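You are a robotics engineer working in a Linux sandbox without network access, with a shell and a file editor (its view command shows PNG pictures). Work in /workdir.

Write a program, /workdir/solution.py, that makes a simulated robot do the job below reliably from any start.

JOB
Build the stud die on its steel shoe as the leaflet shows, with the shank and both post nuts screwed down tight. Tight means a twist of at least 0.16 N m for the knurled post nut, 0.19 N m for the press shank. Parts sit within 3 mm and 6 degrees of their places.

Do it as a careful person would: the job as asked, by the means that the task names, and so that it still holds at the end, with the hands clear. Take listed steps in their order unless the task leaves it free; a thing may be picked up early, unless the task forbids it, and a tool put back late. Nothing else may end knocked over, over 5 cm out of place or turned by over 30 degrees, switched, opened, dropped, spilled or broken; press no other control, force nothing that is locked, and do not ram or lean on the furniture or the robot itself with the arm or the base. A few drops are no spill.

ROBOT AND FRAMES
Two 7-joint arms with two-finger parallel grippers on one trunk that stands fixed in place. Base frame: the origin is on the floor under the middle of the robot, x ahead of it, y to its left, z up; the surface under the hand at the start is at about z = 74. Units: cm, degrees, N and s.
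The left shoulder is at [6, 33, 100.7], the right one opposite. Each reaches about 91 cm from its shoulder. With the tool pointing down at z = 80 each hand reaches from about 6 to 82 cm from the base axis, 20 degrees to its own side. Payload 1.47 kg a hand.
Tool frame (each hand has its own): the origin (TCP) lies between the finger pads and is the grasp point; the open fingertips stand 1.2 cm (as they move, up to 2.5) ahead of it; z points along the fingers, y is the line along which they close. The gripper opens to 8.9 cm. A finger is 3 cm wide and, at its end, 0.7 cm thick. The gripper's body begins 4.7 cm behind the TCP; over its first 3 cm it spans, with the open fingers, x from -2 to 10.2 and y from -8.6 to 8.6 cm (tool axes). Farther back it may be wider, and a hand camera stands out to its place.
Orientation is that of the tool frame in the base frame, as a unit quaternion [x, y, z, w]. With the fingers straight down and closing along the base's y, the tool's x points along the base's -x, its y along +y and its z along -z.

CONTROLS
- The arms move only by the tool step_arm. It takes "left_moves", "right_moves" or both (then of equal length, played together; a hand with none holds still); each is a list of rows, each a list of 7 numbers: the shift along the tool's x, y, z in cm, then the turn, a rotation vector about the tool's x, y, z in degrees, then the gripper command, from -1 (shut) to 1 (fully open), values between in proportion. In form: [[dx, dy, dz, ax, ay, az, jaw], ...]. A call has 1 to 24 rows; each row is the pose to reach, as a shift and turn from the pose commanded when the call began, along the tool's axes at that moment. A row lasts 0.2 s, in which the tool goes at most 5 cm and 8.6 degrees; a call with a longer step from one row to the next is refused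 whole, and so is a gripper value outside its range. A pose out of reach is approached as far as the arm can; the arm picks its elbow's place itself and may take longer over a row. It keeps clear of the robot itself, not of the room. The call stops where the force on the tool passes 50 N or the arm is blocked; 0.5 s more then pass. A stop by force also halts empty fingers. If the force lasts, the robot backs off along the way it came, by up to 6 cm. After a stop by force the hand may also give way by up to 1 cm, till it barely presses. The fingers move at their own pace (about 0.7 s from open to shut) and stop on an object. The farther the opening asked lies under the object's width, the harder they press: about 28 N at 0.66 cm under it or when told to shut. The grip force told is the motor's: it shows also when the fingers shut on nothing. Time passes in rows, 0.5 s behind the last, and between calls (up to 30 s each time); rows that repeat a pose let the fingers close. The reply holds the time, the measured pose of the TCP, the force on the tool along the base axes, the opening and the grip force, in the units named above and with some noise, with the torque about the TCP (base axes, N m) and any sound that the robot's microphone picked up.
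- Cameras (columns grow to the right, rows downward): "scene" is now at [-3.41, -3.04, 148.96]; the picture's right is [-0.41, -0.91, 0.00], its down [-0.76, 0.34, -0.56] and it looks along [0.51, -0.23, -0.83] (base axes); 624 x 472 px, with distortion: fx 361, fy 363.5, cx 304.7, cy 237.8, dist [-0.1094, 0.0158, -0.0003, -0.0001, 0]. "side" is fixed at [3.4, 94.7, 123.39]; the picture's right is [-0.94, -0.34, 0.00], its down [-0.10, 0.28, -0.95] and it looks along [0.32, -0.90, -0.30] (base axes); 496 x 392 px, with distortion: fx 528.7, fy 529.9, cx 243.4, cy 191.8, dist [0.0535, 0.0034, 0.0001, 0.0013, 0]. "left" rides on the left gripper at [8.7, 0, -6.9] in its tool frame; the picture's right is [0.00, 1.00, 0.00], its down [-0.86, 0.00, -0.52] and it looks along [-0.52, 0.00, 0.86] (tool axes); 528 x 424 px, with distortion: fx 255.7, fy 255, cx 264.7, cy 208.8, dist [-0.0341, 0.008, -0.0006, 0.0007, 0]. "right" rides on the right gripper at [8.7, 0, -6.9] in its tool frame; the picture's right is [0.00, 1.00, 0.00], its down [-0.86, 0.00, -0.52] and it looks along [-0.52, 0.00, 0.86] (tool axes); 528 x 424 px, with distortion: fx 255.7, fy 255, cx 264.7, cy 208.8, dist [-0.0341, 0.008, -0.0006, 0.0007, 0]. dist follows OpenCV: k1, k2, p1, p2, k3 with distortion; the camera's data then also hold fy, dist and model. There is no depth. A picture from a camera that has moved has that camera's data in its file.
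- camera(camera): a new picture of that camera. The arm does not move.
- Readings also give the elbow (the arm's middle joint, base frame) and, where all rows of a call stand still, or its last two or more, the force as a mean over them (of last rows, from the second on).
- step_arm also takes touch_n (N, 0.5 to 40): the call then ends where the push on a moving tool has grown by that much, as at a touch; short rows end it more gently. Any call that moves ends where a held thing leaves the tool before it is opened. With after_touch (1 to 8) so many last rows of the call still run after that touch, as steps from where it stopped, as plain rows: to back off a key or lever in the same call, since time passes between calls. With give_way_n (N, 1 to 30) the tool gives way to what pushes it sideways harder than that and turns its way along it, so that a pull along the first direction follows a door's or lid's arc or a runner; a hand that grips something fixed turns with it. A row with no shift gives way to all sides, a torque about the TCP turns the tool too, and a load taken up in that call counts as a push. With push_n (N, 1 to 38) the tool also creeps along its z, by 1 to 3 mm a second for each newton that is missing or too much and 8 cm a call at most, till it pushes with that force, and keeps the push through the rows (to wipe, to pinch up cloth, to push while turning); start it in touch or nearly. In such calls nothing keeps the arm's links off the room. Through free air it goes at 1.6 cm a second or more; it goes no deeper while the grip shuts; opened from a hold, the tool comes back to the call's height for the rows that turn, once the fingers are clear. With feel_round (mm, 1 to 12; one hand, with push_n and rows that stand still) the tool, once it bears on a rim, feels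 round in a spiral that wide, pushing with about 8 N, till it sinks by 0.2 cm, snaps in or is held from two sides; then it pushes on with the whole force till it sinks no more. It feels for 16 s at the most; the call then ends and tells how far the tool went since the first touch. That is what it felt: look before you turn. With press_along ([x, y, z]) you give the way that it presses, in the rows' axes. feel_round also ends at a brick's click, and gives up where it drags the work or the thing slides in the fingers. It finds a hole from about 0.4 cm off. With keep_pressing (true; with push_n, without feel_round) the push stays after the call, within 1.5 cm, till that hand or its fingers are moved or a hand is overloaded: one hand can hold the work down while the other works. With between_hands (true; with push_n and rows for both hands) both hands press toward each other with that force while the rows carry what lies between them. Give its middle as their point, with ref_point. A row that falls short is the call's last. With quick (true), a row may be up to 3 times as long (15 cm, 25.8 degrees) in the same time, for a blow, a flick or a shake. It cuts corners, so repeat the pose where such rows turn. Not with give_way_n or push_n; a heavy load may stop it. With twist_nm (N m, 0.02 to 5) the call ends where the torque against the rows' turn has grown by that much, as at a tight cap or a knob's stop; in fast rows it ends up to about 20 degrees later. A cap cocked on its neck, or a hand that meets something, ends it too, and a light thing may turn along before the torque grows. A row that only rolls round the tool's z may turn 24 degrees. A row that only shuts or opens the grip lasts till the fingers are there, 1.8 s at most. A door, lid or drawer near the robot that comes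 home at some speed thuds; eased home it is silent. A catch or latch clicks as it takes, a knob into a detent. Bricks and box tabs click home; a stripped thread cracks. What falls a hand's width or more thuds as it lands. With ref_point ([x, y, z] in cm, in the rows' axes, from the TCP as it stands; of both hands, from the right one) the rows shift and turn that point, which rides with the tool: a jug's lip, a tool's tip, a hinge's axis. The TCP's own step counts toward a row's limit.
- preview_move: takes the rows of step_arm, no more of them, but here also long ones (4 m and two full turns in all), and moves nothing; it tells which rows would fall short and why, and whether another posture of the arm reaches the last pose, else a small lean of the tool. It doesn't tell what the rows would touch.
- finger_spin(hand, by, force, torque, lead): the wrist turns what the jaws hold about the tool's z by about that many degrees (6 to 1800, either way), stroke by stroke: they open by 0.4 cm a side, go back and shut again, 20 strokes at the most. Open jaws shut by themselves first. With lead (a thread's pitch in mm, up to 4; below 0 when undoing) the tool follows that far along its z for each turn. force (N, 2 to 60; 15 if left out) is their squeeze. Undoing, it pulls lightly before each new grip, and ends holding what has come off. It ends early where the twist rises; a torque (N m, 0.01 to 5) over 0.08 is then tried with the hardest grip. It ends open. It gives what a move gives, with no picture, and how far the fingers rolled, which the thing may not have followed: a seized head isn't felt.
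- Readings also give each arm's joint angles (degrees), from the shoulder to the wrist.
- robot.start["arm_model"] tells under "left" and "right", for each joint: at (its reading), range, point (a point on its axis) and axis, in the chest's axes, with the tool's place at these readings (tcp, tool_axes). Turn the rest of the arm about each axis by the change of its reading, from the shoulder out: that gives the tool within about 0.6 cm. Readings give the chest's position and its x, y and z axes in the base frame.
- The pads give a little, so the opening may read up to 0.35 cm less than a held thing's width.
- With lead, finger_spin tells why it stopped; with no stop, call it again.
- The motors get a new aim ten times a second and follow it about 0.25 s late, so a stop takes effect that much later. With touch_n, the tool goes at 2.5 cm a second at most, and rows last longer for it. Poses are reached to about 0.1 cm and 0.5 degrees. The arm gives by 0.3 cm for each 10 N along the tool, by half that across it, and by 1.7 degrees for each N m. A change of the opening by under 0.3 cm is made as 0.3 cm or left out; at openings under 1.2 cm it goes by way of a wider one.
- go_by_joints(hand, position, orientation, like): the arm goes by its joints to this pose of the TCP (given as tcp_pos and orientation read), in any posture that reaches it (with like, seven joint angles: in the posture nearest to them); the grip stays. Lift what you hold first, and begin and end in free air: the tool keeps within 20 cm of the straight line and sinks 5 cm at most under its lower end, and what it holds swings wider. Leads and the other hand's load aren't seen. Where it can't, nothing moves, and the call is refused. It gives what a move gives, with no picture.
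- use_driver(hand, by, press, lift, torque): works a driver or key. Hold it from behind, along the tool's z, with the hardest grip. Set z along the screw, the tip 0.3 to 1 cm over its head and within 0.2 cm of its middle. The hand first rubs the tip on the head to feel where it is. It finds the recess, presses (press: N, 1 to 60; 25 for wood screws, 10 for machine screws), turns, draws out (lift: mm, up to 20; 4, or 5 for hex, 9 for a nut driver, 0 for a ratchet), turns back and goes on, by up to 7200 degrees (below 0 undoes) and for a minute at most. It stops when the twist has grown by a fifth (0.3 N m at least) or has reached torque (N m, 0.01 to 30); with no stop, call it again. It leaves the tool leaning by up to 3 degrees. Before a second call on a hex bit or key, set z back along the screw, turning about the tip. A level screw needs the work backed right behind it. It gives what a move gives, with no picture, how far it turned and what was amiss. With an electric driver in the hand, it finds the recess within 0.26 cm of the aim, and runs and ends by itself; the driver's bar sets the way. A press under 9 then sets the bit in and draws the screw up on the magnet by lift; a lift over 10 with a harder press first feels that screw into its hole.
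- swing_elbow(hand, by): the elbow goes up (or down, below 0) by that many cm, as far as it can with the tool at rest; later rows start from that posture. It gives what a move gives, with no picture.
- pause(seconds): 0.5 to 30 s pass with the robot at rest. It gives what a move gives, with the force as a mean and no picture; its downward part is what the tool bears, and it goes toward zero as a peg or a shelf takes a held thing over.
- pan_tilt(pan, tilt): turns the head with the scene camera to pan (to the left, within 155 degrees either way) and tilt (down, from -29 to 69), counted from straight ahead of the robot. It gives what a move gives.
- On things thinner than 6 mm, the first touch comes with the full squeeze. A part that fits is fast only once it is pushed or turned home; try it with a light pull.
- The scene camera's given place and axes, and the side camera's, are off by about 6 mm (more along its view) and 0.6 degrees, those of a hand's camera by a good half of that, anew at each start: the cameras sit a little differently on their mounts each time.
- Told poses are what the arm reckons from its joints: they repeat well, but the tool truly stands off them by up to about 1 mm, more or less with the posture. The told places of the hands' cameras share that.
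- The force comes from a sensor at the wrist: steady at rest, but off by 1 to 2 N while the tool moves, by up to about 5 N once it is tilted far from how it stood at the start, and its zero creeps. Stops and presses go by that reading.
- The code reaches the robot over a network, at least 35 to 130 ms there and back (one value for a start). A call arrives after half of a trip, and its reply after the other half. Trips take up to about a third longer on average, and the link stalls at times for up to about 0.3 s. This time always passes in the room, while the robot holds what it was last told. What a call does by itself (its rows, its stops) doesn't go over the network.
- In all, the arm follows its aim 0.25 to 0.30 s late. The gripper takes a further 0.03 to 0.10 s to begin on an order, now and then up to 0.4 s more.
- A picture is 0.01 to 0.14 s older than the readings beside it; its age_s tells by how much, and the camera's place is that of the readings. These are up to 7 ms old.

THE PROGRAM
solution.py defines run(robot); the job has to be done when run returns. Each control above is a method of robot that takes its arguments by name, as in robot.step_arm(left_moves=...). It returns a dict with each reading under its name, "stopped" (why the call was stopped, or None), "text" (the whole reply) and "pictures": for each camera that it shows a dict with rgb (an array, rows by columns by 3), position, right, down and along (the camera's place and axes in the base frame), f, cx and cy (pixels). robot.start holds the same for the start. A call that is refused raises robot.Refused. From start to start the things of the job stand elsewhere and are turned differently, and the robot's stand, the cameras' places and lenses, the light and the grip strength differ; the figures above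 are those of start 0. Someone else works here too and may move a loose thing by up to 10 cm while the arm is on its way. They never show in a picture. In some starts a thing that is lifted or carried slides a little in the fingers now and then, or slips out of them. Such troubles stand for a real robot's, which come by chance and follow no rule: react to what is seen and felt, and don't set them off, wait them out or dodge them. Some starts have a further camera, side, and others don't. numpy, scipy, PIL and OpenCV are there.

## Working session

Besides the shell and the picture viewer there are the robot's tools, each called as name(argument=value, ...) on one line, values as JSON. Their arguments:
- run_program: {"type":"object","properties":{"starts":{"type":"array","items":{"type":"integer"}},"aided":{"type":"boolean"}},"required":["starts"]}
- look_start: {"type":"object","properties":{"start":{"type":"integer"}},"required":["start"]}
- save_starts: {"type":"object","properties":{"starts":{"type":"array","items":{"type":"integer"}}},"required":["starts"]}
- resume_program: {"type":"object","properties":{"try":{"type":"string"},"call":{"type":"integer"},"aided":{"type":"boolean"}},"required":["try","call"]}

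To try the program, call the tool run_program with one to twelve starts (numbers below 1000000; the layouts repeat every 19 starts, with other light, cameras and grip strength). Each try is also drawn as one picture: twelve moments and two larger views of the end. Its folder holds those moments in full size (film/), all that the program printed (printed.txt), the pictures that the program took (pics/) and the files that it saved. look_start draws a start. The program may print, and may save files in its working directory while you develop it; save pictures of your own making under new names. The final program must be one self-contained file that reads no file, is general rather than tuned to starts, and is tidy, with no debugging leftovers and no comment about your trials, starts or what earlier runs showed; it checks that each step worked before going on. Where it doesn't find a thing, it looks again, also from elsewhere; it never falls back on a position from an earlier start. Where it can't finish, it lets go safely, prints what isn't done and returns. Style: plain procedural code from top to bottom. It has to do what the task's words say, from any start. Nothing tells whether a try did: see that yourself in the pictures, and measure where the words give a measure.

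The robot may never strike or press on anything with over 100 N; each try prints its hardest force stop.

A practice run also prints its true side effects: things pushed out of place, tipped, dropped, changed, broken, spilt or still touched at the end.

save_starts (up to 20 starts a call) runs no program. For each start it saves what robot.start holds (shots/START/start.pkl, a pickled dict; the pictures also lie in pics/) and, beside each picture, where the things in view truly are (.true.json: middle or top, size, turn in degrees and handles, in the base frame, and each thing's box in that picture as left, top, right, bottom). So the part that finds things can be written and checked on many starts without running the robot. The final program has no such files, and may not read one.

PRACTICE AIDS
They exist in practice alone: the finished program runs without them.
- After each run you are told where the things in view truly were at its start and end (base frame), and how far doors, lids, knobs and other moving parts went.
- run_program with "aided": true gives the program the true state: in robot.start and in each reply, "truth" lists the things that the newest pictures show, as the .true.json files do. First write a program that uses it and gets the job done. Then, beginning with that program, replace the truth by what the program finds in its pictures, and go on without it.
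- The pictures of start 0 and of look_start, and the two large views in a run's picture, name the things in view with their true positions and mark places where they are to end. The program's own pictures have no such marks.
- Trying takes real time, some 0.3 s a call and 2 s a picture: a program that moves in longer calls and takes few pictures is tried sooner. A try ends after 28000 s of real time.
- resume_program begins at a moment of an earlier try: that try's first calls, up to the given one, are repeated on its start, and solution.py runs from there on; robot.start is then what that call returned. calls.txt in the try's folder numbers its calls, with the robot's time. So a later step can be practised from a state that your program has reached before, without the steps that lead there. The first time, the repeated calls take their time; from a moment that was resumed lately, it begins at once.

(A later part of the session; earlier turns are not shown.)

run_program(starts=[158,159,160,161,162,163,164,165,166,167,168,169])

```text
start 158: the program ran to its end; ended at 1655 s after 545 calls; force stops 0; side effects: none; picture: runs/035_start158/film.png
truly, at the start (base frame, cm): bronze pilot middle [64.1, -17.4, 75.6], turned 65.0 degrees; nest pin middle [57.0, 12.0, 76.0], turned -90.0 degrees; nest pin middle [57.0, 8.0, 76.0], turned -90.0 degrees; nest pin middle [57.0, 4.0, 76.0], turned -90.0 degrees; nest pin middle [57.0, 0.0, 76.0], turned -90.0 degrees; punch plate middle [43.4, -21.9, 76.1], turned -95.0 degrees; keeper plate middle [53.8, -62.7, 74.5], turned -158.0 degrees; anvil middle [55.2, -10.3, 75.3], turned 52.0 degrees; stop collar middle [45.8, 2.6, 75.3], turned -26.0 degrees; die spring middle [70.5, -48.9, 76.2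], turned -168.0 degrees; punch middle [61.0, 12.0, 76.7], turned -90.0 degrees; headed dowel middle [61.0, 4.0, 76.4], turned -90.0 degrees; anvil middle [70.8, -11.1, 75.3], turned 99.0 degrees; stop collar middle [43.1, 12.1, 75.3], turned 146.0 degrees; die spring middle [66.3, -34.4, 76.2], turned -114.0 degrees; punch middle [61.0, 8.0, 76.7], turned -90.0 degrees
truly, at the end (base frame, cm): bronze pilot middle [55.0, -25.0, 76.9], turned 124.0 degrees; nest pin middle [58.1, -28.8, 77.0], turned -90.0 degrees; nest pin middle [51.9, -28.8, 77.0], turned -130.0 degrees; nest pin middle [58.1, -21.2, 77.0], turned 50.0 degrees; nest pin middle [51.9, -21.2, 77.0], turned -70.0 degrees; punch plate middle [55.0, -25.0, 85.6], turned -90.0 degrees; keeper plate middle [55.1, -25.0, 86.3], turned -91.0 degrees; anvil middle [55.1, -29.6, 76.6], turned -131.0 degrees; stop collar middle [55.0, -33.8, 77.8], turned -76.0 degrees; die spring middle [55.1, -33.8, 81.2], turned -157.0 degrees; punch middle [55.0, -29.6, 83.3], turned 152.0 degrees; headed dowel middle [55.1, -22.5, 85.9], turned -80.0 degrees; anvil middle [55.0, -20.4, 76.6], turned 139.0 degrees; stop collar middle [55.0, -16.2, 77.8], turned 121.0 degrees; die spring middle [55.0, -16.1, 81.2], turned -93.0 degrees; punch middle [55.0, -20.4, 83.3], turned -80.0 degrees
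The die is built, and the shank and both nuts are tight.

start 159: the program ran to its end; ended at 1619 s after 533 calls; force stops 0; side effects: none; picture: runs/035_start159/film.png
truly, at the start (base frame, cm): bronze pilot middle [40.2, 14.1, 75.6], turned -45.0 degrees; nest pin middle [52.0, 27.0, 76.0], turned -90.0 degrees; nest pin middle [52.0, 23.0, 76.0], turned -90.0 degrees; nest pin middle [52.0, 19.0, 76.0], turned -90.0 degrees; nest pin middle [52.0, 15.0, 76.0], turned -90.0 degrees; punch plate middle [34.9, -7.8, 76.1], turned -86.0 degrees; keeper plate middle [39.0, -34.5, 74.5], turned -13.0 degrees; anvil middle [42.3, 2.9, 75.3], turned 83.0 degrees; stop collar middle [35.3, 35.0, 75.3], turned -153.0 degrees; die spring middle [57.2, 5.3, 76.2], turned -148.0 degrees; punch middle [56.0, 27.0, 76.7], turned -90.0 degrees; headed dowel middle [56.0, 19.0, 76.4], turned -90.0 degrees; anvil middle [47.2, 9.4, 75.3], turned 9.0 degrees; stop collar middle [69.0, 20.0, 75.3], turned -150.0 degrees; die spring middle [56.8, -27.7, 76.2], turned -114.0 degrees; punch middle [56.0, 23.0, 76.7], turned -90.0 degrees
truly, at the end (base frame, cm): bronze pilot middle [50.0, -10.0, 76.9], turned -35.0 degrees; nest pin middle [53.1, -13.8, 77.0], turned 130.0 degrees; nest pin middle [46.9, -13.8, 77.0], turned -100.0 degrees; nest pin middle [53.1, -6.2, 77.0], turned 50.0 degrees; nest pin middle [46.9, -6.2, 77.0], turned -70.0 degrees; punch plate middle [50.0, -10.0, 85.6], turned -90.0 degrees; keeper plate middle [50.0, -10.0, 86.3], turned 90.0 degrees; anvil middle [50.1, -14.6, 76.6], turned 23.0 degrees; stop collar middle [50.0, -18.8, 77.8], turned 149.0 degrees; die spring middle [50.0, -1.2, 81.2], turned -146.0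 degrees; punch middle [50.0, -14.6, 83.3], turned -160.0 degrees; headed dowel middle [50.0, -12.5, 85.9], turned -150.0 degrees; anvil middle [50.0, -5.4, 76.6], turned 25.0 degrees; stop collar middle [50.0, -1.2, 77.8], turned -171.0 degrees; die spring middle [50.0, -18.8, 81.2], turned -104.0 degrees; punch middle [50.0, -5.4, 83.3], turned -100.0 degrees
The die is built, and the shank and both nuts are tight.

start 160: the program ran to its end; ended at 1797 s after 609 calls; force stops 0; side effects: none; picture: runs/035_start160/film.png
truly, at the start (base frame, cm): bronze pilot middle [39.3, 0.4, 75.6], turned 106.0 degrees; nest pin middle [47.0, 7.0, 76.0], turned -90.0 degrees; nest pin middle [47.0, 3.0, 76.0], turned -90.0 degrees; nest pin middle [47.0, -1.0, 76.0], turned -90.0 degrees; nest pin middle [47.0, -5.0, 76.0], turned -90.0 degrees; punch plate middle [34.2, -37.6, 76.1], turned -82.0 degrees; keeper plate middle [41.9, -63.5, 74.5], turned 163.0 degrees; anvil middle [29.1, -23.7, 75.3], turned 180.0 degrees; stop collar middle [62.0, -9.5, 75.3], turned -130.0 degrees; die spring middle [61.1, -39.9, 76.2], turned -3.0 degrees; punch middle [51.0, 7.0, 76.7], turned -90.0 degrees; headed dowel middle [51.0, -1.0, 76.4], turned -90.0 degrees; anvil middle [41.0, 9.0, 75.3], turned -119.0 degrees; stop collar middle [33.4, -13.8, 75.3], turned -25.0 degrees; die spring middle [31.0, -52.5, 76.2], turned 54.0 degrees; punch middle [51.0, 3.0, 76.7], turned -90.0 degrees
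truly, at the end (base frame, cm): bronze pilot middle [45.0, -30.0, 76.9], turned 116.0 degrees; nest pin middle [41.9, -26.2, 77.0], turned -80.0 degrees; nest pin middle [48.1, -33.8, 77.0], turned -90.0 degrees; nest pin middle [41.9, -33.8, 77.0], turned -130.0 degrees; nest pin middle [48.1, -26.2, 77.0], turned -110.0 degrees; punch plate middle [45.0, -30.0, 85.6], turned 90.0 degrees; keeper plate middle [45.0, -30.0, 86.3], turned -90.0 degrees; anvil middle [45.0, -34.6, 76.6], turned 41.0 degrees; stop collar middle [45.0, -38.8, 77.8], turned -167.0 degrees; die spring middle [45.1, -38.8, 81.2], turned 36.0 degrees; punch middle [45.0, -25.4, 83.3], turned -90.0 degrees; headed dowel middle [45.0, -27.5, 85.9], turned -71.0 degrees; anvil middle [45.1, -25.4, 76.6], turned -84.0 degrees; stop collar middle [45.0, -21.2, 77.8], turned -53.0 degrees; die spring middle [45.0, -21.1, 81.2], turned 114.0 degrees; punch middle [45.0, -34.6, 83.3], turned 131.0 degrees
the part slipped out of the fingers; looking again
the part slipped out of the fingers; looking again
The die is built, and the shank and both nuts are tight.

start 161: the program ran to its end; ended at 1833 s after 614 calls; force stops 0; side effects: none; picture: runs/035_start161/film.png
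truly, at the start (base frame, cm): bronze pilot middle [57.0, 21.3, 75.6], turned -50.0 degrees; nest pin middle [67.0, 27.0, 76.0], turned -90.0 degrees; nest pin middle [67.0, 23.0, 76.0], turned -90.0 degrees; nest pin middle [67.0, 19.0, 76.0], turned -90.0 degrees; nest pin middle [67.0, 15.0, 76.0], turned -90.0 degrees; punch plate middle [53.3, -12.4, 76.1], turned -104.0 degrees; keeper plate middle [61.5, -38.1, 74.5], turned 174.0 degrees; anvil middle [79.8, 11.8, 75.3], turned 109.0 degrees; stop collar middle [55.7, 7.6, 75.3], turned -38.0 degrees; die spring middle [86.3, -48.1, 76.2], turned 48.0 degrees; punch middle [71.0, 27.0, 76.7], turned -90.0 degrees; headed dowel middle [71.0, 19.0, 76.4], turned -90.0 degrees; anvil middle [63.4, 7.8, 75.3], turned -2.0 degrees; stop collar middle [69.1, 4.7, 75.3], turned 113.0 degrees; die spring middle [49.2, -36.3, 76.2], turned -130.0 degrees; punch middle [71.0, 23.0, 76.7], turned -90.0 degrees
truly, at the end (base frame, cm): bronze pilot middle [65.0, -10.0, 76.9], turned -41.0 degrees; nest pin middle [68.1, -13.8, 77.0], turned -180.0 degrees; nest pin middle [68.1, -6.2, 77.0], turned -60.0 degrees; nest pin middle [61.9, -13.7, 77.0], turned -130.0 degrees; nest pin middle [61.9, -6.2, 77.0], turned -120.0 degrees; punch plate middle [65.0, -10.0, 85.6], turned -90.0 degrees; keeper plate middle [65.0, -10.0, 86.3], turned -90.0 degrees; anvil middle [65.0, -14.6, 76.6], turned 130.0 degrees; stop collar middle [65.0, -1.1, 77.8], turned -49.0 degrees; die spring middle [65.0, -18.8, 81.2], turned -21.0 degrees; punch middle [65.0, -5.3, 83.3], turned -110.0 degrees; headed dowel middle [65.0, -7.5, 85.9], turned -90.0 degrees; anvil middle [65.0, -5.4, 76.6], turned 60.0 degrees; stop collar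 middle [65.0, -18.8, 77.8], turned 152.0 degrees; die spring middle [65.0, -1.2, 81.2], turned -101.0 degrees; punch middle [65.0, -14.6, 83.3], turned -116.0 degrees
the part slipped out of the fingers; looking again
The die is built, and the shank and both nuts are tight.

start 162: the program ran to its end; ended at 1734 s after 586 calls; force stops 0; side effects: none; picture: runs/035_start162/film.png
truly, at the start (base frame, cm): bronze pilot middle [61.4, 22.1, 75.6], turned -79.0 degrees; nest pin middle [52.0, 12.0, 76.0], turned -90.0 degrees; nest pin middle [52.0, 8.0, 76.0], turned -90.0 degrees; nest pin middle [52.0, 4.0, 76.0], turned -90.0 degrees; nest pin middle [52.0, 0.0, 76.0], turned -90.0 degrees; punch plate middle [37.0, -25.7, 76.1], turned -87.0 degrees; keeper plate middle [37.2, -51.0, 74.5], turned -64.0 degrees; anvil middle [44.1, 6.6, 75.3], turned 9.0 degrees; stop collar middle [46.4, -9.0, 75.3], turned 47.0 degrees; die spring middle [56.4, -57.6, 76.2], turned -161.0 degrees; punch middle [56.0, 12.0, 76.7], turned -90.0 degrees; headed dowel middle [56.0, 4.0, 76.4], turned -90.0 degrees; anvil middle [35.8, -8.4, 75.3], turned 53.0 degrees; stop collar middle [57.2, -18.9, 75.3], turned 114.0 degrees; die spring middle [63.1, -35.6, 76.2], turned 18.0 degrees; punch middle [56.0, 8.0, 76.7], turned -90.0 degrees
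truly, at the end (base frame, cm): bronze pilot middle [50.0, -25.0, 76.9], turned -168.0 degrees; nest pin middle [53.1, -28.8, 77.0], turned -100.0 degrees; nest pin middle [46.9, -28.8, 77.0], turned -130.0 degrees; nest pin middle [53.1, -21.2, 77.0], turned -110.0 degrees; nest pin middle [46.9, -21.2, 77.0], turned -80.0 degrees; punch plate middle [50.0, -25.0, 85.6], turned -90.0 degrees; keeper plate middle [50.0, -25.0, 86.3], turned 90.0 degrees; anvil middle [50.0, -29.5, 76.6], turned -99.0 degrees; stop collar middle [50.0, -16.1, 77.8], turned -23.0 degrees; die spring middle [50.1, -33.8, 81.2], turned -132.0 degrees; punch middle [50.0, -20.4, 83.3], turned -80.0 degrees; headed dowel middle [50.0, -22.5, 85.9], turned -91.0 degrees; anvil middle [50.0, -20.3, 76.6], turned 73.0 degrees; stop collar middle [50.0, -33.8, 77.8], turned 110.0 degrees; die spring middle [50.0, -16.2, 81.2], turned 38.0 degrees; punch middle [50.0, -29.6, 83.3], turned -100.0 degrees
the anvil was not gripped; looking again
The die is built, and the shank and both nuts are tight.

start 163: the program ran to its end; ended at 1840 s after 645 calls; force stops 0; side effects: none; picture: runs/035_start163/film.png
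truly, at the start (base frame, cm): bronze pilot middle [47.7, 2.5, 75.6], turned -153.0 degrees; nest pin middle [42.0, 32.0, 76.0], turned -90.0 degrees; nest pin middle [42.0, 28.0, 76.0], turned -90.0 degrees; nest pin middle [42.0, 24.0, 76.0], turned -90.0 degrees; nest pin middle [42.0, 20.0, 76.0], turned -90.0 degrees; punch plate middle [28.2, 0.3, 76.1], turned -98.0 degrees; keeper plate middle [44.8, -25.6, 74.5], turned 42.0 degrees; anvil middle [37.3, 18.5, 75.3], turned 61.0 degrees; stop collar middle [24.7, 15.6, 75.3], turned -112.0 degrees; die spring middle [50.1, -4.8, 76.2], turned -98.0 degrees; punch middle [46.0, 32.0, 76.7], turned -90.0 degrees; headed dowel middle [46.0, 24.0, 76.4], turned -90.0 degrees; anvil middle [53.5, 16.4, 75.3], turned -119.0 degrees; stop collar middle [27.2, 25.6, 75.3], turned 62.0 degrees; die spring middle [49.0, -9.9, 76.2], turned 177.0 degrees; punch middle [46.0, 28.0, 76.7], turned -90.0 degrees
truly, at the end (base frame, cm): bronze pilot middle [40.0, -5.0, 76.9], turned -93.0 degrees; nest pin middle [36.9, -8.8, 77.0], turned -120.0 degrees; nest pin middle [43.1, -8.8, 77.0], turned 130.0 degrees; nest pin middle [43.1, -1.2, 77.0], turned -150.0 degrees; nest pin middle [36.9, -1.2, 77.0], turned -70.0 degrees; punch plate middle [40.0, -5.0, 85.6], turned -90.0 degrees; keeper plate middle [40.0, -5.0, 86.3], turned 90.0 degrees; anvil middle [40.0, -9.6, 76.6], turned 11.0 degrees; stop collar middle [40.0, -13.8, 77.8], turned -130.0 degrees; die spring middle [40.0, 3.8, 81.2], turned -118.0 degrees; punch middle [40.0, -9.6, 83.3], turned -170.0 degrees; headed dowel middle [40.0, -2.5, 85.9], turned -71.0 degrees; anvil middle [40.0, -0.4, 76.6], turned -108.0 degrees; stop collar middle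 [40.0, 3.8, 77.8], turned 56.0 degrees; die spring middle [40.0, -13.8, 81.2], turned 174.0 degrees; punch middle [40.0, -0.4, 83.3], turned -100.0 degrees
the nest pin is not seen at its seat; looking again
the nest pin is not seen at its seat; looking again
The die is built, and the shank and both nuts are tight.

start 164: the program ran to its end; ended at 1735 s after 579 calls; force stops 0; side effects: none; picture: runs/035_start164/film.png
truly, at the start (base frame, cm): bronze pilot middle [65.4, -28.7, 75.6], turned 104.0 degrees; nest pin middle [57.0, 12.0, 76.0], turned -90.0 degrees; nest pin middle [57.0, 8.0, 76.0], turned -90.0 degrees; nest pin middle [57.0, 4.0, 76.0], turned -90.0 degrees; nest pin middle [57.0, 0.0, 76.0], turned -90.0 degrees; punch plate middle [43.9, -22.7, 76.1], turned -89.0 degrees; keeper plate middle [41.7, -43.6, 74.5], turned 113.0 degrees; anvil middle [66.0, -20.5, 75.3], turned -81.0 degrees; stop collar middle [41.0, -5.5, 75.3], turned -91.0 degrees; die spring middle [66.2, -38.9, 76.2], turned 165.0 degrees; punch middle [61.0, 12.0, 76.7], turned -90.0 degrees; headed dowel middle [61.0, 4.0, 76.4], turned -90.0 degrees; anvil middle [63.6, -9.8, 75.3], turned 24.0 degrees; stop collar middle [47.5, 7.2, 75.3], turned -81.0 degrees; die spring middle [58.1, -50.0, 76.2], turned -78.0 degrees; punch middle [61.0, 8.0, 76.7], turned -90.0 degrees
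truly, at the end (base frame, cm): bronze pilot middle [55.0, -25.0, 76.9], turned 164.0 degrees; nest pin middle [51.9, -28.8, 77.0], turned -80.0 degrees; nest pin middle [58.1, -28.8, 77.0], turned -90.0 degrees; nest pin middle [58.1, -21.2, 77.0], turned -110.0 degrees; nest pin middle [51.9, -21.2, 77.0], turned -80.0 degrees; punch plate middle [55.0, -25.0, 85.6], turned -90.0 degrees; keeper plate middle [55.0, -25.0, 86.3], turned -90.0 degrees; anvil middle [55.0, -20.4, 76.6], turned -31.0 degrees; stop collar middle [55.0, -16.2, 77.8], turned -116.0 degrees; die spring middle [55.0, -33.8, 81.2], turned 179.0 degrees; punch middle [55.0, -29.5, 83.3], turned 152.0 degrees; headed dowel middle [55.0, -22.5, 85.9], turned -70.0 degrees; anvil middle [55.0, -29.6, 76.6], turned -58.0 degrees; stop collar middle [55.0, -33.8, 77.8], turned -137.0 degrees; die spring middle [55.0, -16.2, 81.2], turned -39.0 degrees; punch middle [55.0, -20.4, 83.3], turned -80.0 degrees
the nest pin is not seen at its seat; looking again
the stop collar was not gripped; looking again
The die is built, and the shank and both nuts are tight.

start 165: the program ran to its end; ended at 2170 s after 811 calls; force stops 0; side effects: none; picture: runs/035_start165/film.png
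truly, at the start (base frame, cm): bronze pilot middle [63.8, -18.8, 75.6], turned 94.0 degrees; nest pin middle [52.0, 12.0, 76.0], turned -90.0 degrees; nest pin middle [52.0, 8.0, 76.0], turned -90.0 degrees; nest pin middle [52.0, 4.0, 76.0], turned -90.0 degrees; nest pin middle [52.0, 0.0, 76.0], turned -90.0 degrees; punch plate middle [36.6, -27.2, 76.1], turned -94.0 degrees; keeper plate middle [57.5, -74.2, 74.5], turned 167.0 degrees; anvil middle [39.5, -4.6, 75.3], turned -34.0 degrees; stop collar middle [34.1, -0.5, 75.3], turned 0.0 degrees; die spring middle [60.7, -36.7, 76.2], turned 49.0 degrees; punch middle [56.0, 12.0, 76.7], turned -90.0 degrees; headed dowel middle [56.0, 4.0, 76.4], turned -90.0 degrees; anvil middle [44.3, 19.4, 75.3], turned -70.0 degrees; stop collar middle [62.0, -3.7, 75.3], turned -168.0 degrees; die spring middle [56.9, -51.2, 76.2], turned 83.0 degrees; punch middle [56.0, 8.0, 76.7], turned -90.0 degrees
truly, at the end (base frame, cm): bronze pilot middle [50.0, -25.0, 76.9], turned 114.0 degrees; nest pin middle [46.9, -21.2, 77.0], turned -120.0 degrees; nest pin middle [46.9, -28.8, 77.0], turned -80.0 degrees; nest pin middle [53.1, -28.8, 77.0], turned -79.0 degrees; nest pin middle [53.1, -21.2, 77.0], turned 49.0 degrees; punch plate middle [50.0, -25.0, 85.6], turned -90.0 degrees; keeper plate middle [50.0, -25.0, 86.3], turned -90.0 degrees; anvil middle [50.0, -20.4, 76.6], turned -13.0 degrees; stop collar middle [50.0, -16.2, 77.8], turned -22.0 degrees; die spring middle [50.1, -33.8, 81.2], turned 47.0 degrees; punch middle [50.0, -20.4, 83.3], turned -80.0 degrees; headed dowel middle [50.0, -27.5, 85.9], turned -40.0 degrees; anvil middle [50.0, -29.6, 76.6], turned -180.0 degrees; stop collar middle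 [50.0, -33.8, 77.8], turned 175.0 degrees; die spring middle [50.0, -16.2, 81.2], turned 128.0 degrees; punch middle [50.0, -29.6, 83.3], turned -87.0 degrees
the nest pin is not seen at its seat; looking again
the nest pin is not seen at its seat; looking again
the nest pin is not where it was; looking again
the part slipped out of the fingers; looking again
the part slipped out of the fingers; looking again
the part slipped out of the fingers; looking again
The die is built, and the shank and both nuts are tight.

start 166: the program ran to its end; ended at 1693 s after 565 calls; force stops 0; side effects: none; picture: runs/035_start166/film.png
truly, at the start (base frame, cm): bronze pilot middle [47.8, -13.0, 75.6], turned -120.0 degrees; nest pin middle [42.0, 12.0, 76.0], turned -90.0 degrees; nest pin middle [42.0, 8.0, 76.0], turned -90.0 degrees; nest pin middle [42.0, 4.0, 76.0], turned -90.0 degrees; nest pin middle [42.0, 0.0, 76.0], turned -90.0 degrees; punch plate middle [29.8, -21.8, 76.1], turned -102.0 degrees; keeper plate middle [51.6, -36.3, 74.5], turned -98.0 degrees; anvil middle [32.4, -2.7, 75.3], turned -114.0 degrees; stop collar middle [41.1, -9.1, 75.3], turned -110.0 degrees; die spring middle [57.6, -53.1, 76.2], turned 118.0 degrees; punch middle [46.0, 12.0, 76.7], turned -90.0 degrees; headed dowel middle [46.0, 4.0, 76.4], turned -90.0 degrees; anvil middle [39.0, 19.1, 75.3], turned -131.0 degrees; stop collar middle [28.8, 11.9, 75.3], turned 138.0 degrees; die spring middle [25.4, -49.1, 76.2], turned -113.0 degrees; punch middle [46.0, 8.0, 76.7], turned -90.0 degrees
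truly, at the end (base frame, cm): bronze pilot middle [40.0, -25.0, 76.9], turned -80.0 degrees; nest pin middle [43.1, -28.8, 77.0], turned -90.0 degrees; nest pin middle [36.9, -28.8, 77.0], turned -130.0 degrees; nest pin middle [43.1, -21.2, 77.0], turned 90.0 degrees; nest pin middle [36.9, -21.2, 77.0], turned -70.0 degrees; punch plate middle [40.0, -25.0, 85.6], turned -90.0 degrees; keeper plate middle [40.0, -25.0, 86.3], turned -90.0 degrees; anvil middle [40.0, -20.4, 76.6], turned -104.0 degrees; stop collar middle [40.0, -33.8, 77.8], turned 177.0 degrees; die spring middle [40.0, -33.8, 81.2], turned 141.0 degrees; punch middle [40.0, -20.4, 83.3], turned -80.0 degrees; headed dowel middle [40.0, -22.5, 85.9], turned -70.0 degrees; anvil middle [40.0, -29.6, 76.6], turned 83.0 degrees; stop collar middle [40.0, -16.1, 77.8], turned -174.0 degrees; die spring middle [40.0, -16.2, 81.2], turned -42.0 degrees; punch middle [40.0, -29.6, 83.3], turned -70.0 degrees
The die is built, and the shank and both nuts are tight.

start 167: the program ran to its end; ended at 1740 s after 568 calls; force stops 0; side effects: none; picture: runs/035_start167/film.png
truly, at the start (base frame, cm): bronze pilot middle [70.7, 17.0, 75.6], turned 32.0 degrees; nest pin middle [52.0, 22.0, 76.0], turned -90.0 degrees; nest pin middle [52.0, 18.0, 76.0], turned -90.0 degrees; nest pin middle [52.0, 14.0, 76.0], turned -90.0 degrees; nest pin middle [52.0, 10.0, 76.0], turned -90.0 degrees; punch plate middle [36.5, -10.6, 76.1], turned -86.0 degrees; keeper plate middle [66.7, -49.0, 74.5], turned 29.0 degrees; anvil middle [52.6, 3.6, 75.3], turned 21.0 degrees; stop collar middle [37.6, 4.8, 75.3], turned 117.0 degrees; die spring middle [58.5, -16.1, 76.2],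 turned -2.0 degrees; punch middle [56.0, 22.0, 76.7], turned -90.0 degrees; headed dowel middle [56.0, 14.0, 76.4], turned -90.0 degrees; anvil middle [63.2, 16.4, 75.3], turned -132.0 degrees; stop collar middle [57.0, -1.8, 75.3], turned -111.0 degrees; die spring middle [62.5, -23.0, 76.2], turned 96.0 degrees; punch middle [56.0, 18.0, 76.7], turned -90.0 degrees
truly, at the end (base frame, cm): bronze pilot middle [50.0, -15.0, 76.9], turned -18.0 degrees; nest pin middle [53.1, -18.8, 77.0], turned -70.0 degrees; nest pin middle [46.9, -18.8, 77.0], turned -130.0 degrees; nest pin middle [53.1, -11.2, 77.0], turned 60.0 degrees; nest pin middle [46.9, -11.2, 77.0], turned -120.0 degrees; punch plate middle [50.0, -15.0, 85.6], turned -90.0 degrees; keeper plate middle [50.0, -15.1, 86.3], turned 90.0 degrees; anvil middle [50.1, -19.6, 76.6], turned -133.0 degrees; stop collar middle [50.0, -6.2, 77.8], turned 90.0 degrees; die spring middle [50.1, -6.2, 81.2], turned 7.0 degrees; punch middle [50.0, -19.6, 83.3], turned -54.0 degrees; headed dowel middle [50.0, -12.5, 85.9], turned -80.0 degrees; anvil middle [50.0, -10.4, 76.6], turned -102.0 degrees; stop collar middle [50.0, -23.8, 77.8], turned -134.0 degrees; die spring middle [50.0, -23.8, 81.2], turned 83.0 degrees; punch middle [50.0, -10.4, 83.3], turned -90.0 degrees
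the punch is not seen at its seat; looking again
The die is built, and the shank and both nuts are tight.

start 168: the program ran to its end; ended at 1656 s after 547 calls; force stops 0; side effects: none; picture: runs/035_start168/film.png
truly, at the start (base frame, cm): bronze pilot middle [72.8, 15.5, 75.6], turned 12.0 degrees; nest pin middle [52.0, 27.0, 76.0], turned -90.0 degrees; nest pin middle [52.0, 23.0, 76.0], turned -90.0 degrees; nest pin middle [52.0, 19.0, 76.0], turned -90.0 degrees; nest pin middle [52.0, 15.0, 76.0], turned -90.0 degrees; punch plate middle [38.8, -14.3, 76.1], turned -91.0 degrees; keeper plate middle [43.2, -39.9, 74.5], turned 10.0 degrees; anvil middle [37.8, 26.8, 75.3], turned 101.0 degrees; stop collar middle [38.4, 19.4, 75.3], turned -164.0 degrees; die spring middle [54.4, -41.3, 76.2], turned 19.0 degrees; punch middle [56.0, 27.0, 76.7], turned -90.0 degrees; headed dowel middle [56.0, 19.0, 76.4], turned -90.0 degrees; anvil middle [43.3, 7.0, 75.3], turned 112.0 degrees; stop collar middle [54.9, 4.6, 75.3], turned -56.0 degrees; die spring middle [39.4, -32.0, 76.2], turned 84.0 degrees; punch middle [56.0, 23.0, 76.7], turned -90.0 degrees
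truly, at the end (base frame, cm): bronze pilot middle [50.0, -10.0, 76.9], turned -38.0 degrees; nest pin middle [53.1, -13.8, 77.0], turned 130.0 degrees; nest pin middle [46.9, -13.8, 77.0], turned -130.0 degrees; nest pin middle [53.1, -6.2, 77.0], turned 50.0 degrees; nest pin middle [46.9, -6.2, 77.0], turned -70.0 degrees; punch plate middle [50.0, -10.0, 85.6], turned -90.0 degrees; keeper plate middle [50.0, -10.0, 86.3], turned 90.0 degrees; anvil middle [50.0, -14.6, 76.6], turned 50.0 degrees; stop collar middle [50.0, -1.2, 77.8], turned -179.0 degrees; die spring middle [50.0, -1.2, 81.2], turned 71.0 degrees; punch middle [50.0, -14.6, 83.3], turned -160.0 degrees; headed dowel middle [50.0, -12.5, 85.9], turned -160.0 degrees; anvil middle [50.0, -5.4, 76.6], turned 101.0 degrees; stop collar middle [50.0, -18.8, 77.8], turned -116.0 degrees; die spring middle [50.1, -18.8, 81.2], turned 102.0 degrees; punch middle [50.0, -5.4, 83.3], turned -100.0 degrees
the nest pin is not seen at its seat; looking again
The die is built, and the shank and both nuts are tight.

start 169: the program ran to its end; ended at 1767 s after 584 calls; force stops 0; side effects: none; picture: runs/035_start169/film.png
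truly, at the start (base frame, cm): bronze pilot middle [45.8, 3.4, 75.6], turned -163.0 degrees; nest pin middle [62.0, 27.0, 76.0], turned -90.0 degrees; nest pin middle [62.0, 23.0, 76.0], turned -90.0 degrees; nest pin middle [62.0, 19.0, 76.0], turned -90.0 degrees; nest pin middle [62.0, 15.0, 76.0], turned -90.0 degrees; punch plate middle [46.4, -15.9, 76.1], turned -85.0 degrees; keeper plate middle [65.5, -45.4, 74.5], turned -162.0 degrees; anvil middle [49.6, 34.9, 75.3], turned 88.0 degrees; stop collar middle [49.2, 24.5, 75.3], turned 155.0 degrees; die spring middle [50.7, -47.5, 76.2], turned 128.0 degrees; punch middle [66.0, 27.0, 76.7], turned -90.0 degrees; headed dowel middle [66.0, 19.0, 76.4], turned -90.0 degrees; anvil middle [60.4, 33.0, 75.3], turned -162.0 degrees; stop collar middle [77.8, 13.2, 75.3], turned 98.0 degrees; die spring middle [49.3, -41.2, 76.2], turned -91.0 degrees; punch middle [66.0, 23.0, 76.7], turned -90.0 degrees
truly, at the end (base frame, cm): bronze pilot middle [60.0, -10.0, 76.9], turned -143.0 degrees; nest pin middle [63.1, -13.8, 77.0], turned -160.0 degrees; nest pin middle [56.9, -13.8, 77.0], turned -120.0 degrees; nest pin middle [56.9, -6.2, 77.0], turned -100.0 degrees; nest pin middle [63.1, -6.2, 77.0], turned -30.0 degrees; punch plate middle [60.0, -10.0, 85.6], turned -90.0 degrees; keeper plate middle [60.0, -10.0, 86.3], turned -90.0 degrees; anvil middle [60.0, -5.4, 76.6], turned -153.0 degrees; stop collar middle [60.0, -1.2, 77.8], turned 119.0 degrees; die spring middle [60.0, -1.2, 81.2], turned -161.0 degrees; punch middle [60.0, -5.4, 83.3], turned -100.0 degrees; headed dowel middle [60.0, -12.5, 85.9], turned -168.0 degrees; anvil middle [60.0, -14.7, 76.6], turned 139.0 degrees; stop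 collar middle [60.0, -18.8, 77.8], turned 67.0 degrees; die spring middle [60.0, -18.9, 81.2], turned -71.0 degrees; punch middle [60.0, -14.6, 83.3], turned -113.0 degrees
the anvil was not gripped; looking again
The die is built, and the shank and both nuts are tight.
```

```bash
cd /workdir && cmp solution.py tmp/final034.py && echo same && wc -l solution.py && cat endpics.py && python endpics.py 035 && ls
```

```text
same
1780 solution.py
import sys,glob,cv2,numpy as np
from dv import tile
ims=[];L=[]
for d in sorted(glob.glob(f'runs/{sys.argv[1]}_*')):
    f=sorted(glob.glob(d+'/pics/*_right.png')+glob.glob(d+'/pics/*_left.png'),key=lambda f:int(f.split('/')[-1].split('_')[0]))[-1]
    im=cv2.imread(f)[20:400,40:490]; ims.append(cv2.resize((255*(im/255)**0.75).astype(np.uint8),None,fx=0.75,fy=0.75,interpolation=cv2.INTER_AREA)); L.append(d.split('start')[1])
    spins=[l.split() for l in open(d+'/calls.txt')]; t=[(int(a[0]),round(float(a[1])-float(b[1]))) for b,a in zip(spins,spins[1:]) if a[-1]=='finger_spin']
    print(L[-1],' '.join(f'{"| " if i and n-t[i-1][0]>3 else ""}{s}' for i,(n,s) in enumerate(t)))
tile(ims,4,labels=L)
158 27 50 51 38 | 28 49 50 45 | 28 49 49 37
159 27 49 50 46 | 27 49 49 37 | 28 49 49 37
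160 28 52 51 36 | 20 50 51 38 | 28 50 50 45
161 28 50 50 48 | 28 50 50 28 | 28 49 50 60 23
162 28 50 50 36 | 28 50 50 37 | 28 49 50 43
163 27 50 51 38 | 28 49 50 38 | 28 50 49 38
164 28 49 51 44 | 28 50 49 35 | 28 49 50 38
165 28 50 51 44 | 28 50 49 37 | 28 50 50 35
166 20 49 50 44 | 20 50 50 36 | 19 49 49 36
167 28 50 52 45 | 29 49 50 37 | 28 51 49 35
168 28 50 50 45 | 27 50 50 34 | 28 49 50 34
169 28 50 50 77 | 28 49 50 35 | 28 49 50 36
__pycache__
ba.py
build.sh
die.py
dv.py
e1.py
e2.py
e3.py
e4.py
e5.py
e6.py
e7.py
e8.py
e9.py
ed.py
endpics.py
final.sh
fit2.py
flip.py
flip2.py
hs.py
inject.py
kin.py
lib.py
lv.py
mont.py
pics
rec.py
rp.py
runs
sc.py
scatter.py
shots
solution.py
src
start0
t1.py
t10.py
t11.py
t12.py
t13.py
t14.py
t15.py
t16.py
t17.py
t18.py
t19.py
t2.py
t20.py
t21.py
t22.py
t23.py
t24.py
t25.py
t26.py
t27.py
t28.py
t29.py
t3.py
t30.py
t31.py
t32.py
t33.py
t34.py
t35.py
t36.py
t37.py
t38.py
t39.py
t4.py
t40.py
t41.py
t42.py
t43.py
t44.py
t45.py
t46.py
t47.py
t48.py
t49.py
t5.py
t50.py
t51.py
t52.py
t53.py
t54.py
t55.py
t6.py
t7.py
t8.py
t9.py
tb.py
tmp
tr.py
```

View /workdir/tmp/m.png

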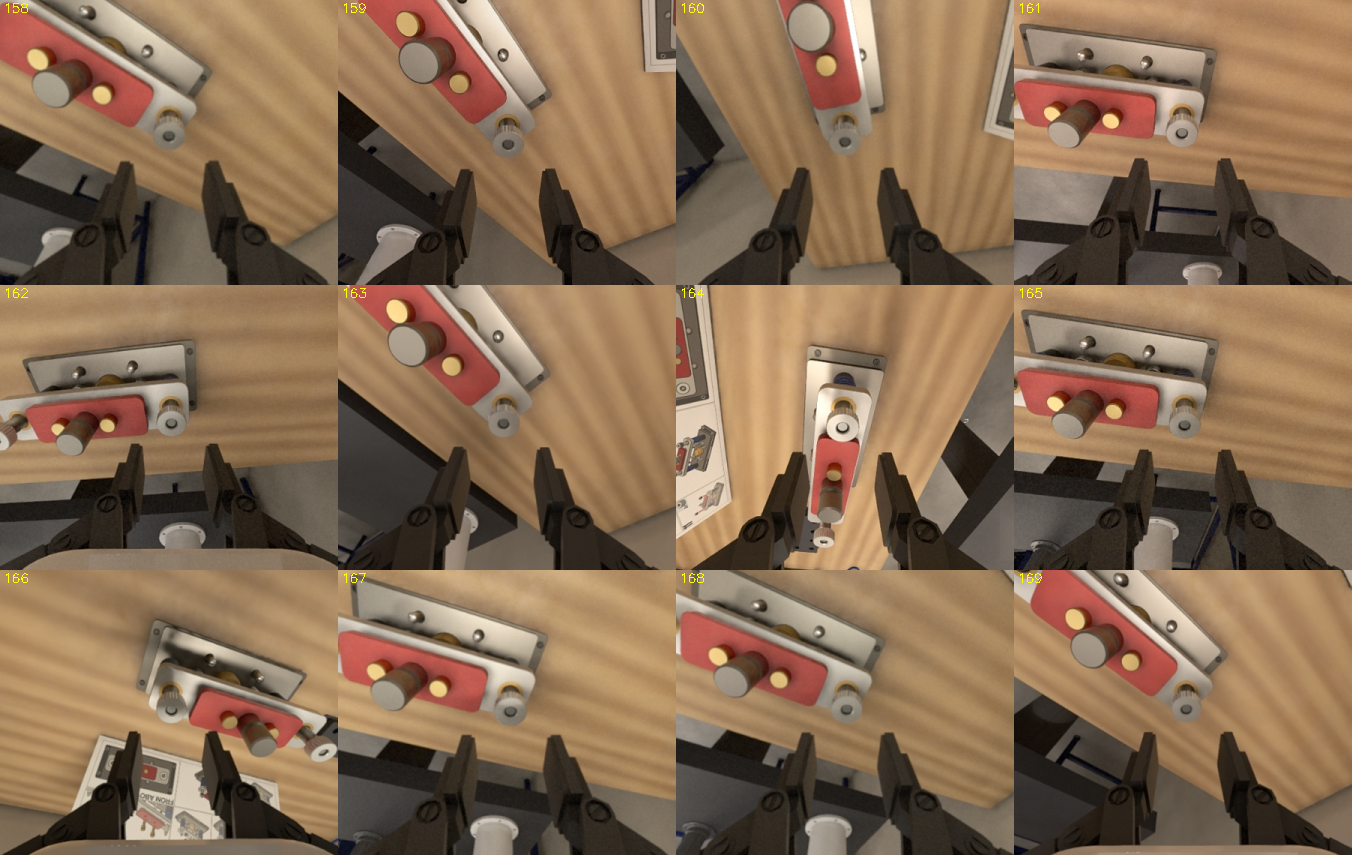

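```bash
cd /workdir && python -m pyflakes solution.py 2>&1 | head; grep -nE "open\(|pickle|imread|imwrite|np\.load|truth|DEV|TODO|debug|start [0-9]|trial" solution.py | head -20; echo ---; for d in runs/034_* runs/035_*; do echo "$d slips=$(grep -ci 'slip' $d/printed.txt) | $(tail -1 $d/printed.txt)"; done; echo ---; cat runs/034_*/printed.txt runs/035_*/printed.txt | sed -E 's/[0-9.-]+/N/g' | sort | uniq -c | sort -rn | head -60
```

```text
python3.13: No module named pyflakes
---
runs/034_start146 slips=0 | The die is built, and the shank and both nuts are tight.
runs/034_start147 slips=0 | The die is built, and the shank and both nuts are tight.
runs/034_start148 slips=0 | The die is built, and the shank and both nuts are tight.
runs/034_start149 slips=1 | The die is built, and the shank and both nuts are tight.
runs/034_start150 slips=4 | The die is built, and the shank and both nuts are tight.
runs/034_start151 slips=0 | The die is built, and the shank and both nuts are tight.
runs/034_start152 slips=0 | The die is built, and the shank and both nuts are tight.
runs/034_start153 slips=4 | The die is built, and the shank and both nuts are tight.
runs/034_start154 slips=3 | The die is built, and the shank and both nuts are tight.
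runs/034_start155 slips=0 | The die is built, and the shank and both nuts are tight.
runs/034_start156 slips=2 | The die is built, and the shank and both nuts are tight.
runs/034_start157 slips=0 | The die is built, and the shank and both nuts are tight.
runs/035_start158 slips=0 | The die is built, and the shank and both nuts are tight.
runs/035_start159 slips=0 | The die is built, and the shank and both nuts are tight.
runs/035_start160 slips=2 | The die is built, and the shank and both nuts are tight.
runs/035_start161 slips=1 | The die is built, and the shank and both nuts are tight.
runs/035_start162 slips=0 | The die is built, and the shank and both nuts are tight.
runs/035_start163 slips=0 | The die is built, and the shank and both nuts are tight.
runs/035_start164 slips=0 | The die is built, and the shank and both nuts are tight.
runs/035_start165 slips=3 | The die is built, and the shank and both nuts are tight.
runs/035_start166 slips=0 | The die is built, and the shank and both nuts are tight.
runs/035_start167 slips=0 | The die is built, and the shank and both nuts are tight.
runs/035_start168 slips=0 | The die is built, and the shank and both nuts are tight.
runs/035_start169 slips=0 | The die is built, and the shank and both nuts are tight.
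---
     24 The die is built, and the shank and both nuts are tightN
     20 the part slipped out of the fingers; looking again
     11 the nest pin is not seen at its seat; looking again
      2 the stop collar was not gripped; looking again
      2 the anvil was not gripped; looking again
      1 the punch plate is not where it was; looking again
      1 the punch is not seen at its seat; looking again
      1 the nest pin is not where it was; looking again
      1 the bronze pilot was not gripped; looking again
```

```bash
cd /workdir && sed -n 1,60p solution.py && echo ... && tail -90 solution.py
```

```text
"""Builds the stud die on its shoe, step by step as the leaflet shows.

The hand cameras are first calibrated on the shoe's pockets and on their own
fingers, and the table is surveyed. Each part is then looked at from close by,
gripped, measured in the fingers against its seat, lowered by touch and checked.
Lengths are in cm and angles in degrees. A tool pose is a position, a yaw (at 0
the camera is on the robot's side) and a tilt (above 0 the camera's side is up).
"""
import re
from contextlib import suppress
from itertools import islice, product
from types import SimpleNamespace as Record

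import cv2
import numpy as np
from scipy.ndimage import maximum_filter1d
from scipy.optimize import least_squares
from scipy.spatial.transform import Rotation

TABLE = 74.0
HANDS = ("right", "left")
CHEST = np.array([0.0, 0.0, 100.7])
SHOULDER = {"right": np.array([6.0, -33.0, 100.7]), "left": np.array([6.0, 33.0, 100.7])}
MIRROR = {"right": 1, "left": -1}
OPEN = 8.88
HIGH = 105.0
UP = np.array([0.0, 0.0, 1.0])
CAMERA_AT = np.array([8.664, 0.0, -6.923])
CAMERA_AXES = np.array([[0.0, 1.0, 0.0], [-0.85591, 0.0, -0.51713], [-0.51713, 0.0, 0.85591]])


class Trouble(Exception):
    """A step did not go as it should."""


class OutOfReach(Trouble):
    """The arm fell short of a pose."""


class Hopeless(Exception):
    """The job cannot be finished."""


# ---------------------------------------------------------------- geometry

def wrap(angle):
    return (angle + 180.0) % 360.0 - 180.0


def turned(vector):
    """The rotation matrix of a rotation vector."""
    return cv2.Rodrigues(np.radians(np.asarray(vector, float)))[0]


def heading(angle):
    return np.array([np.cos(np.radians(angle)), np.sin(np.radians(angle)), 0.0])


def at_height(point, z):
    return np.array([point[0], point[1], z], float)
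...


def search_further(job, kind):
    """Searches the table anew, also from other places, till a part of a kind is found."""
    for shift in ((0, 0, 0), (4, -8, 0), (-4, 8, 0)):
        survey_again(job, shift)
        if any(part.kind == kind for part in job.parts):
            return
    raise Hopeless("no %s was found" % kind)


def advance(job, seat):
    """Makes one move toward filling a seat. The first is to picture the die, so that what falls on it can be told later."""
    parts = [part for part in job.parts if part.kind == seat.kind]
    part = max(parts, key=lambda part: (part.perched, part.stray), default=None)
    if not job.die_views:
        job.die_views = look_round(job, job.working, at_height(job.shoe.position, TABLE + 24.0))
    elif not part:
        search_further(job, seat.kind)
    elif part.unsettled:
        strike_off(job, part)
        part = identify(job, [part.kind], part.position, np.ones(job.ground.shape))
        if not part.sure:
            raise Trouble("the %s has not stayed as it was put" % part.kind)
        job.parts.append(part)
    elif part.askew or not go_on_with(job, seat, part):
        work_free(job, part)


def free_hand(job):
    """Puts what the working hand still holds on the table, and takes the hand up; tells whether it held something."""
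    hand, grip = job.working, job.held
    laden = grip is not None and opening_of(job, hand) > 0.6
    if laden:
        place = way_to_table(job, hand, grip, grip.part.lying) or (grip.part.origin, *grip.pose)
        put_on_table(job, hand, *place)
    job.held = None
    rise(job, hand, tcp(job, hand)[2] + 4.0)
    rise(job, hand, HIGH)
    return laden


def recover(job, seat):
    """Frees the hand after a trouble and finds out where the parts are now."""
    if not free_hand(job):
        job.parts = [part for part in job.parts if not part.perched]
        if not (seat.visited and inspect_seat(job, seat)):
            survey_again(job)


def fill(job, seat):
    """Fills a seat move by move; each trouble is followed by a recovery."""
    job.die_views, job.struck_off, job.tried, job.letdowns, step = [], [], [], [], advance
    for _ in range(MOVES_PER_SEAT):
        try:
            step(job, seat)
            step = advance
        except Trouble as trouble:
            print("%s; looking again" % trouble)
            step = recover
        if seat.part:
            return
    raise Hopeless("the %s could not be fitted" % seat.kind)


def build(job):
    job.shoe, views = find_shoe(job), []
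    for hand in HANDS:
        calibrate(job, hand)
        views += sweep(job, hand)
    job.shoe = job.shoe_for["right"]
    survey(job, views)
    for seat in job.seats:
        fill(job, seat)
    park(job, job.working)


def run(robot):
    job = Record(robot=robot, reading=robot.start, working="right", held=None, seats=leaflet_steps(), parts=[], wall=-np.inf,
                 shoe_for={}, opening={hand: OPEN for hand in HANDS}, mount={hand: np.zeros(6) for hand in HANDS},
                 wood={hand: np.log([0.7, 0.5, 0.3]) for hand in HANDS})
    job.aim = {hand: read_pose(job, hand) for hand in HANDS}
    try:
        build(job)
    except (Trouble, Hopeless) as trouble:
        print("Stopping: %s." % trouble)
        with suppress(Trouble):
            free_hand(job)
    undone = [seat.kind for seat in job.seats if not seat.part]
    print("Not fitted: %s." % ", ".join(undone) if undone else "The die is built, and the shank and both nuts are tight.")
```

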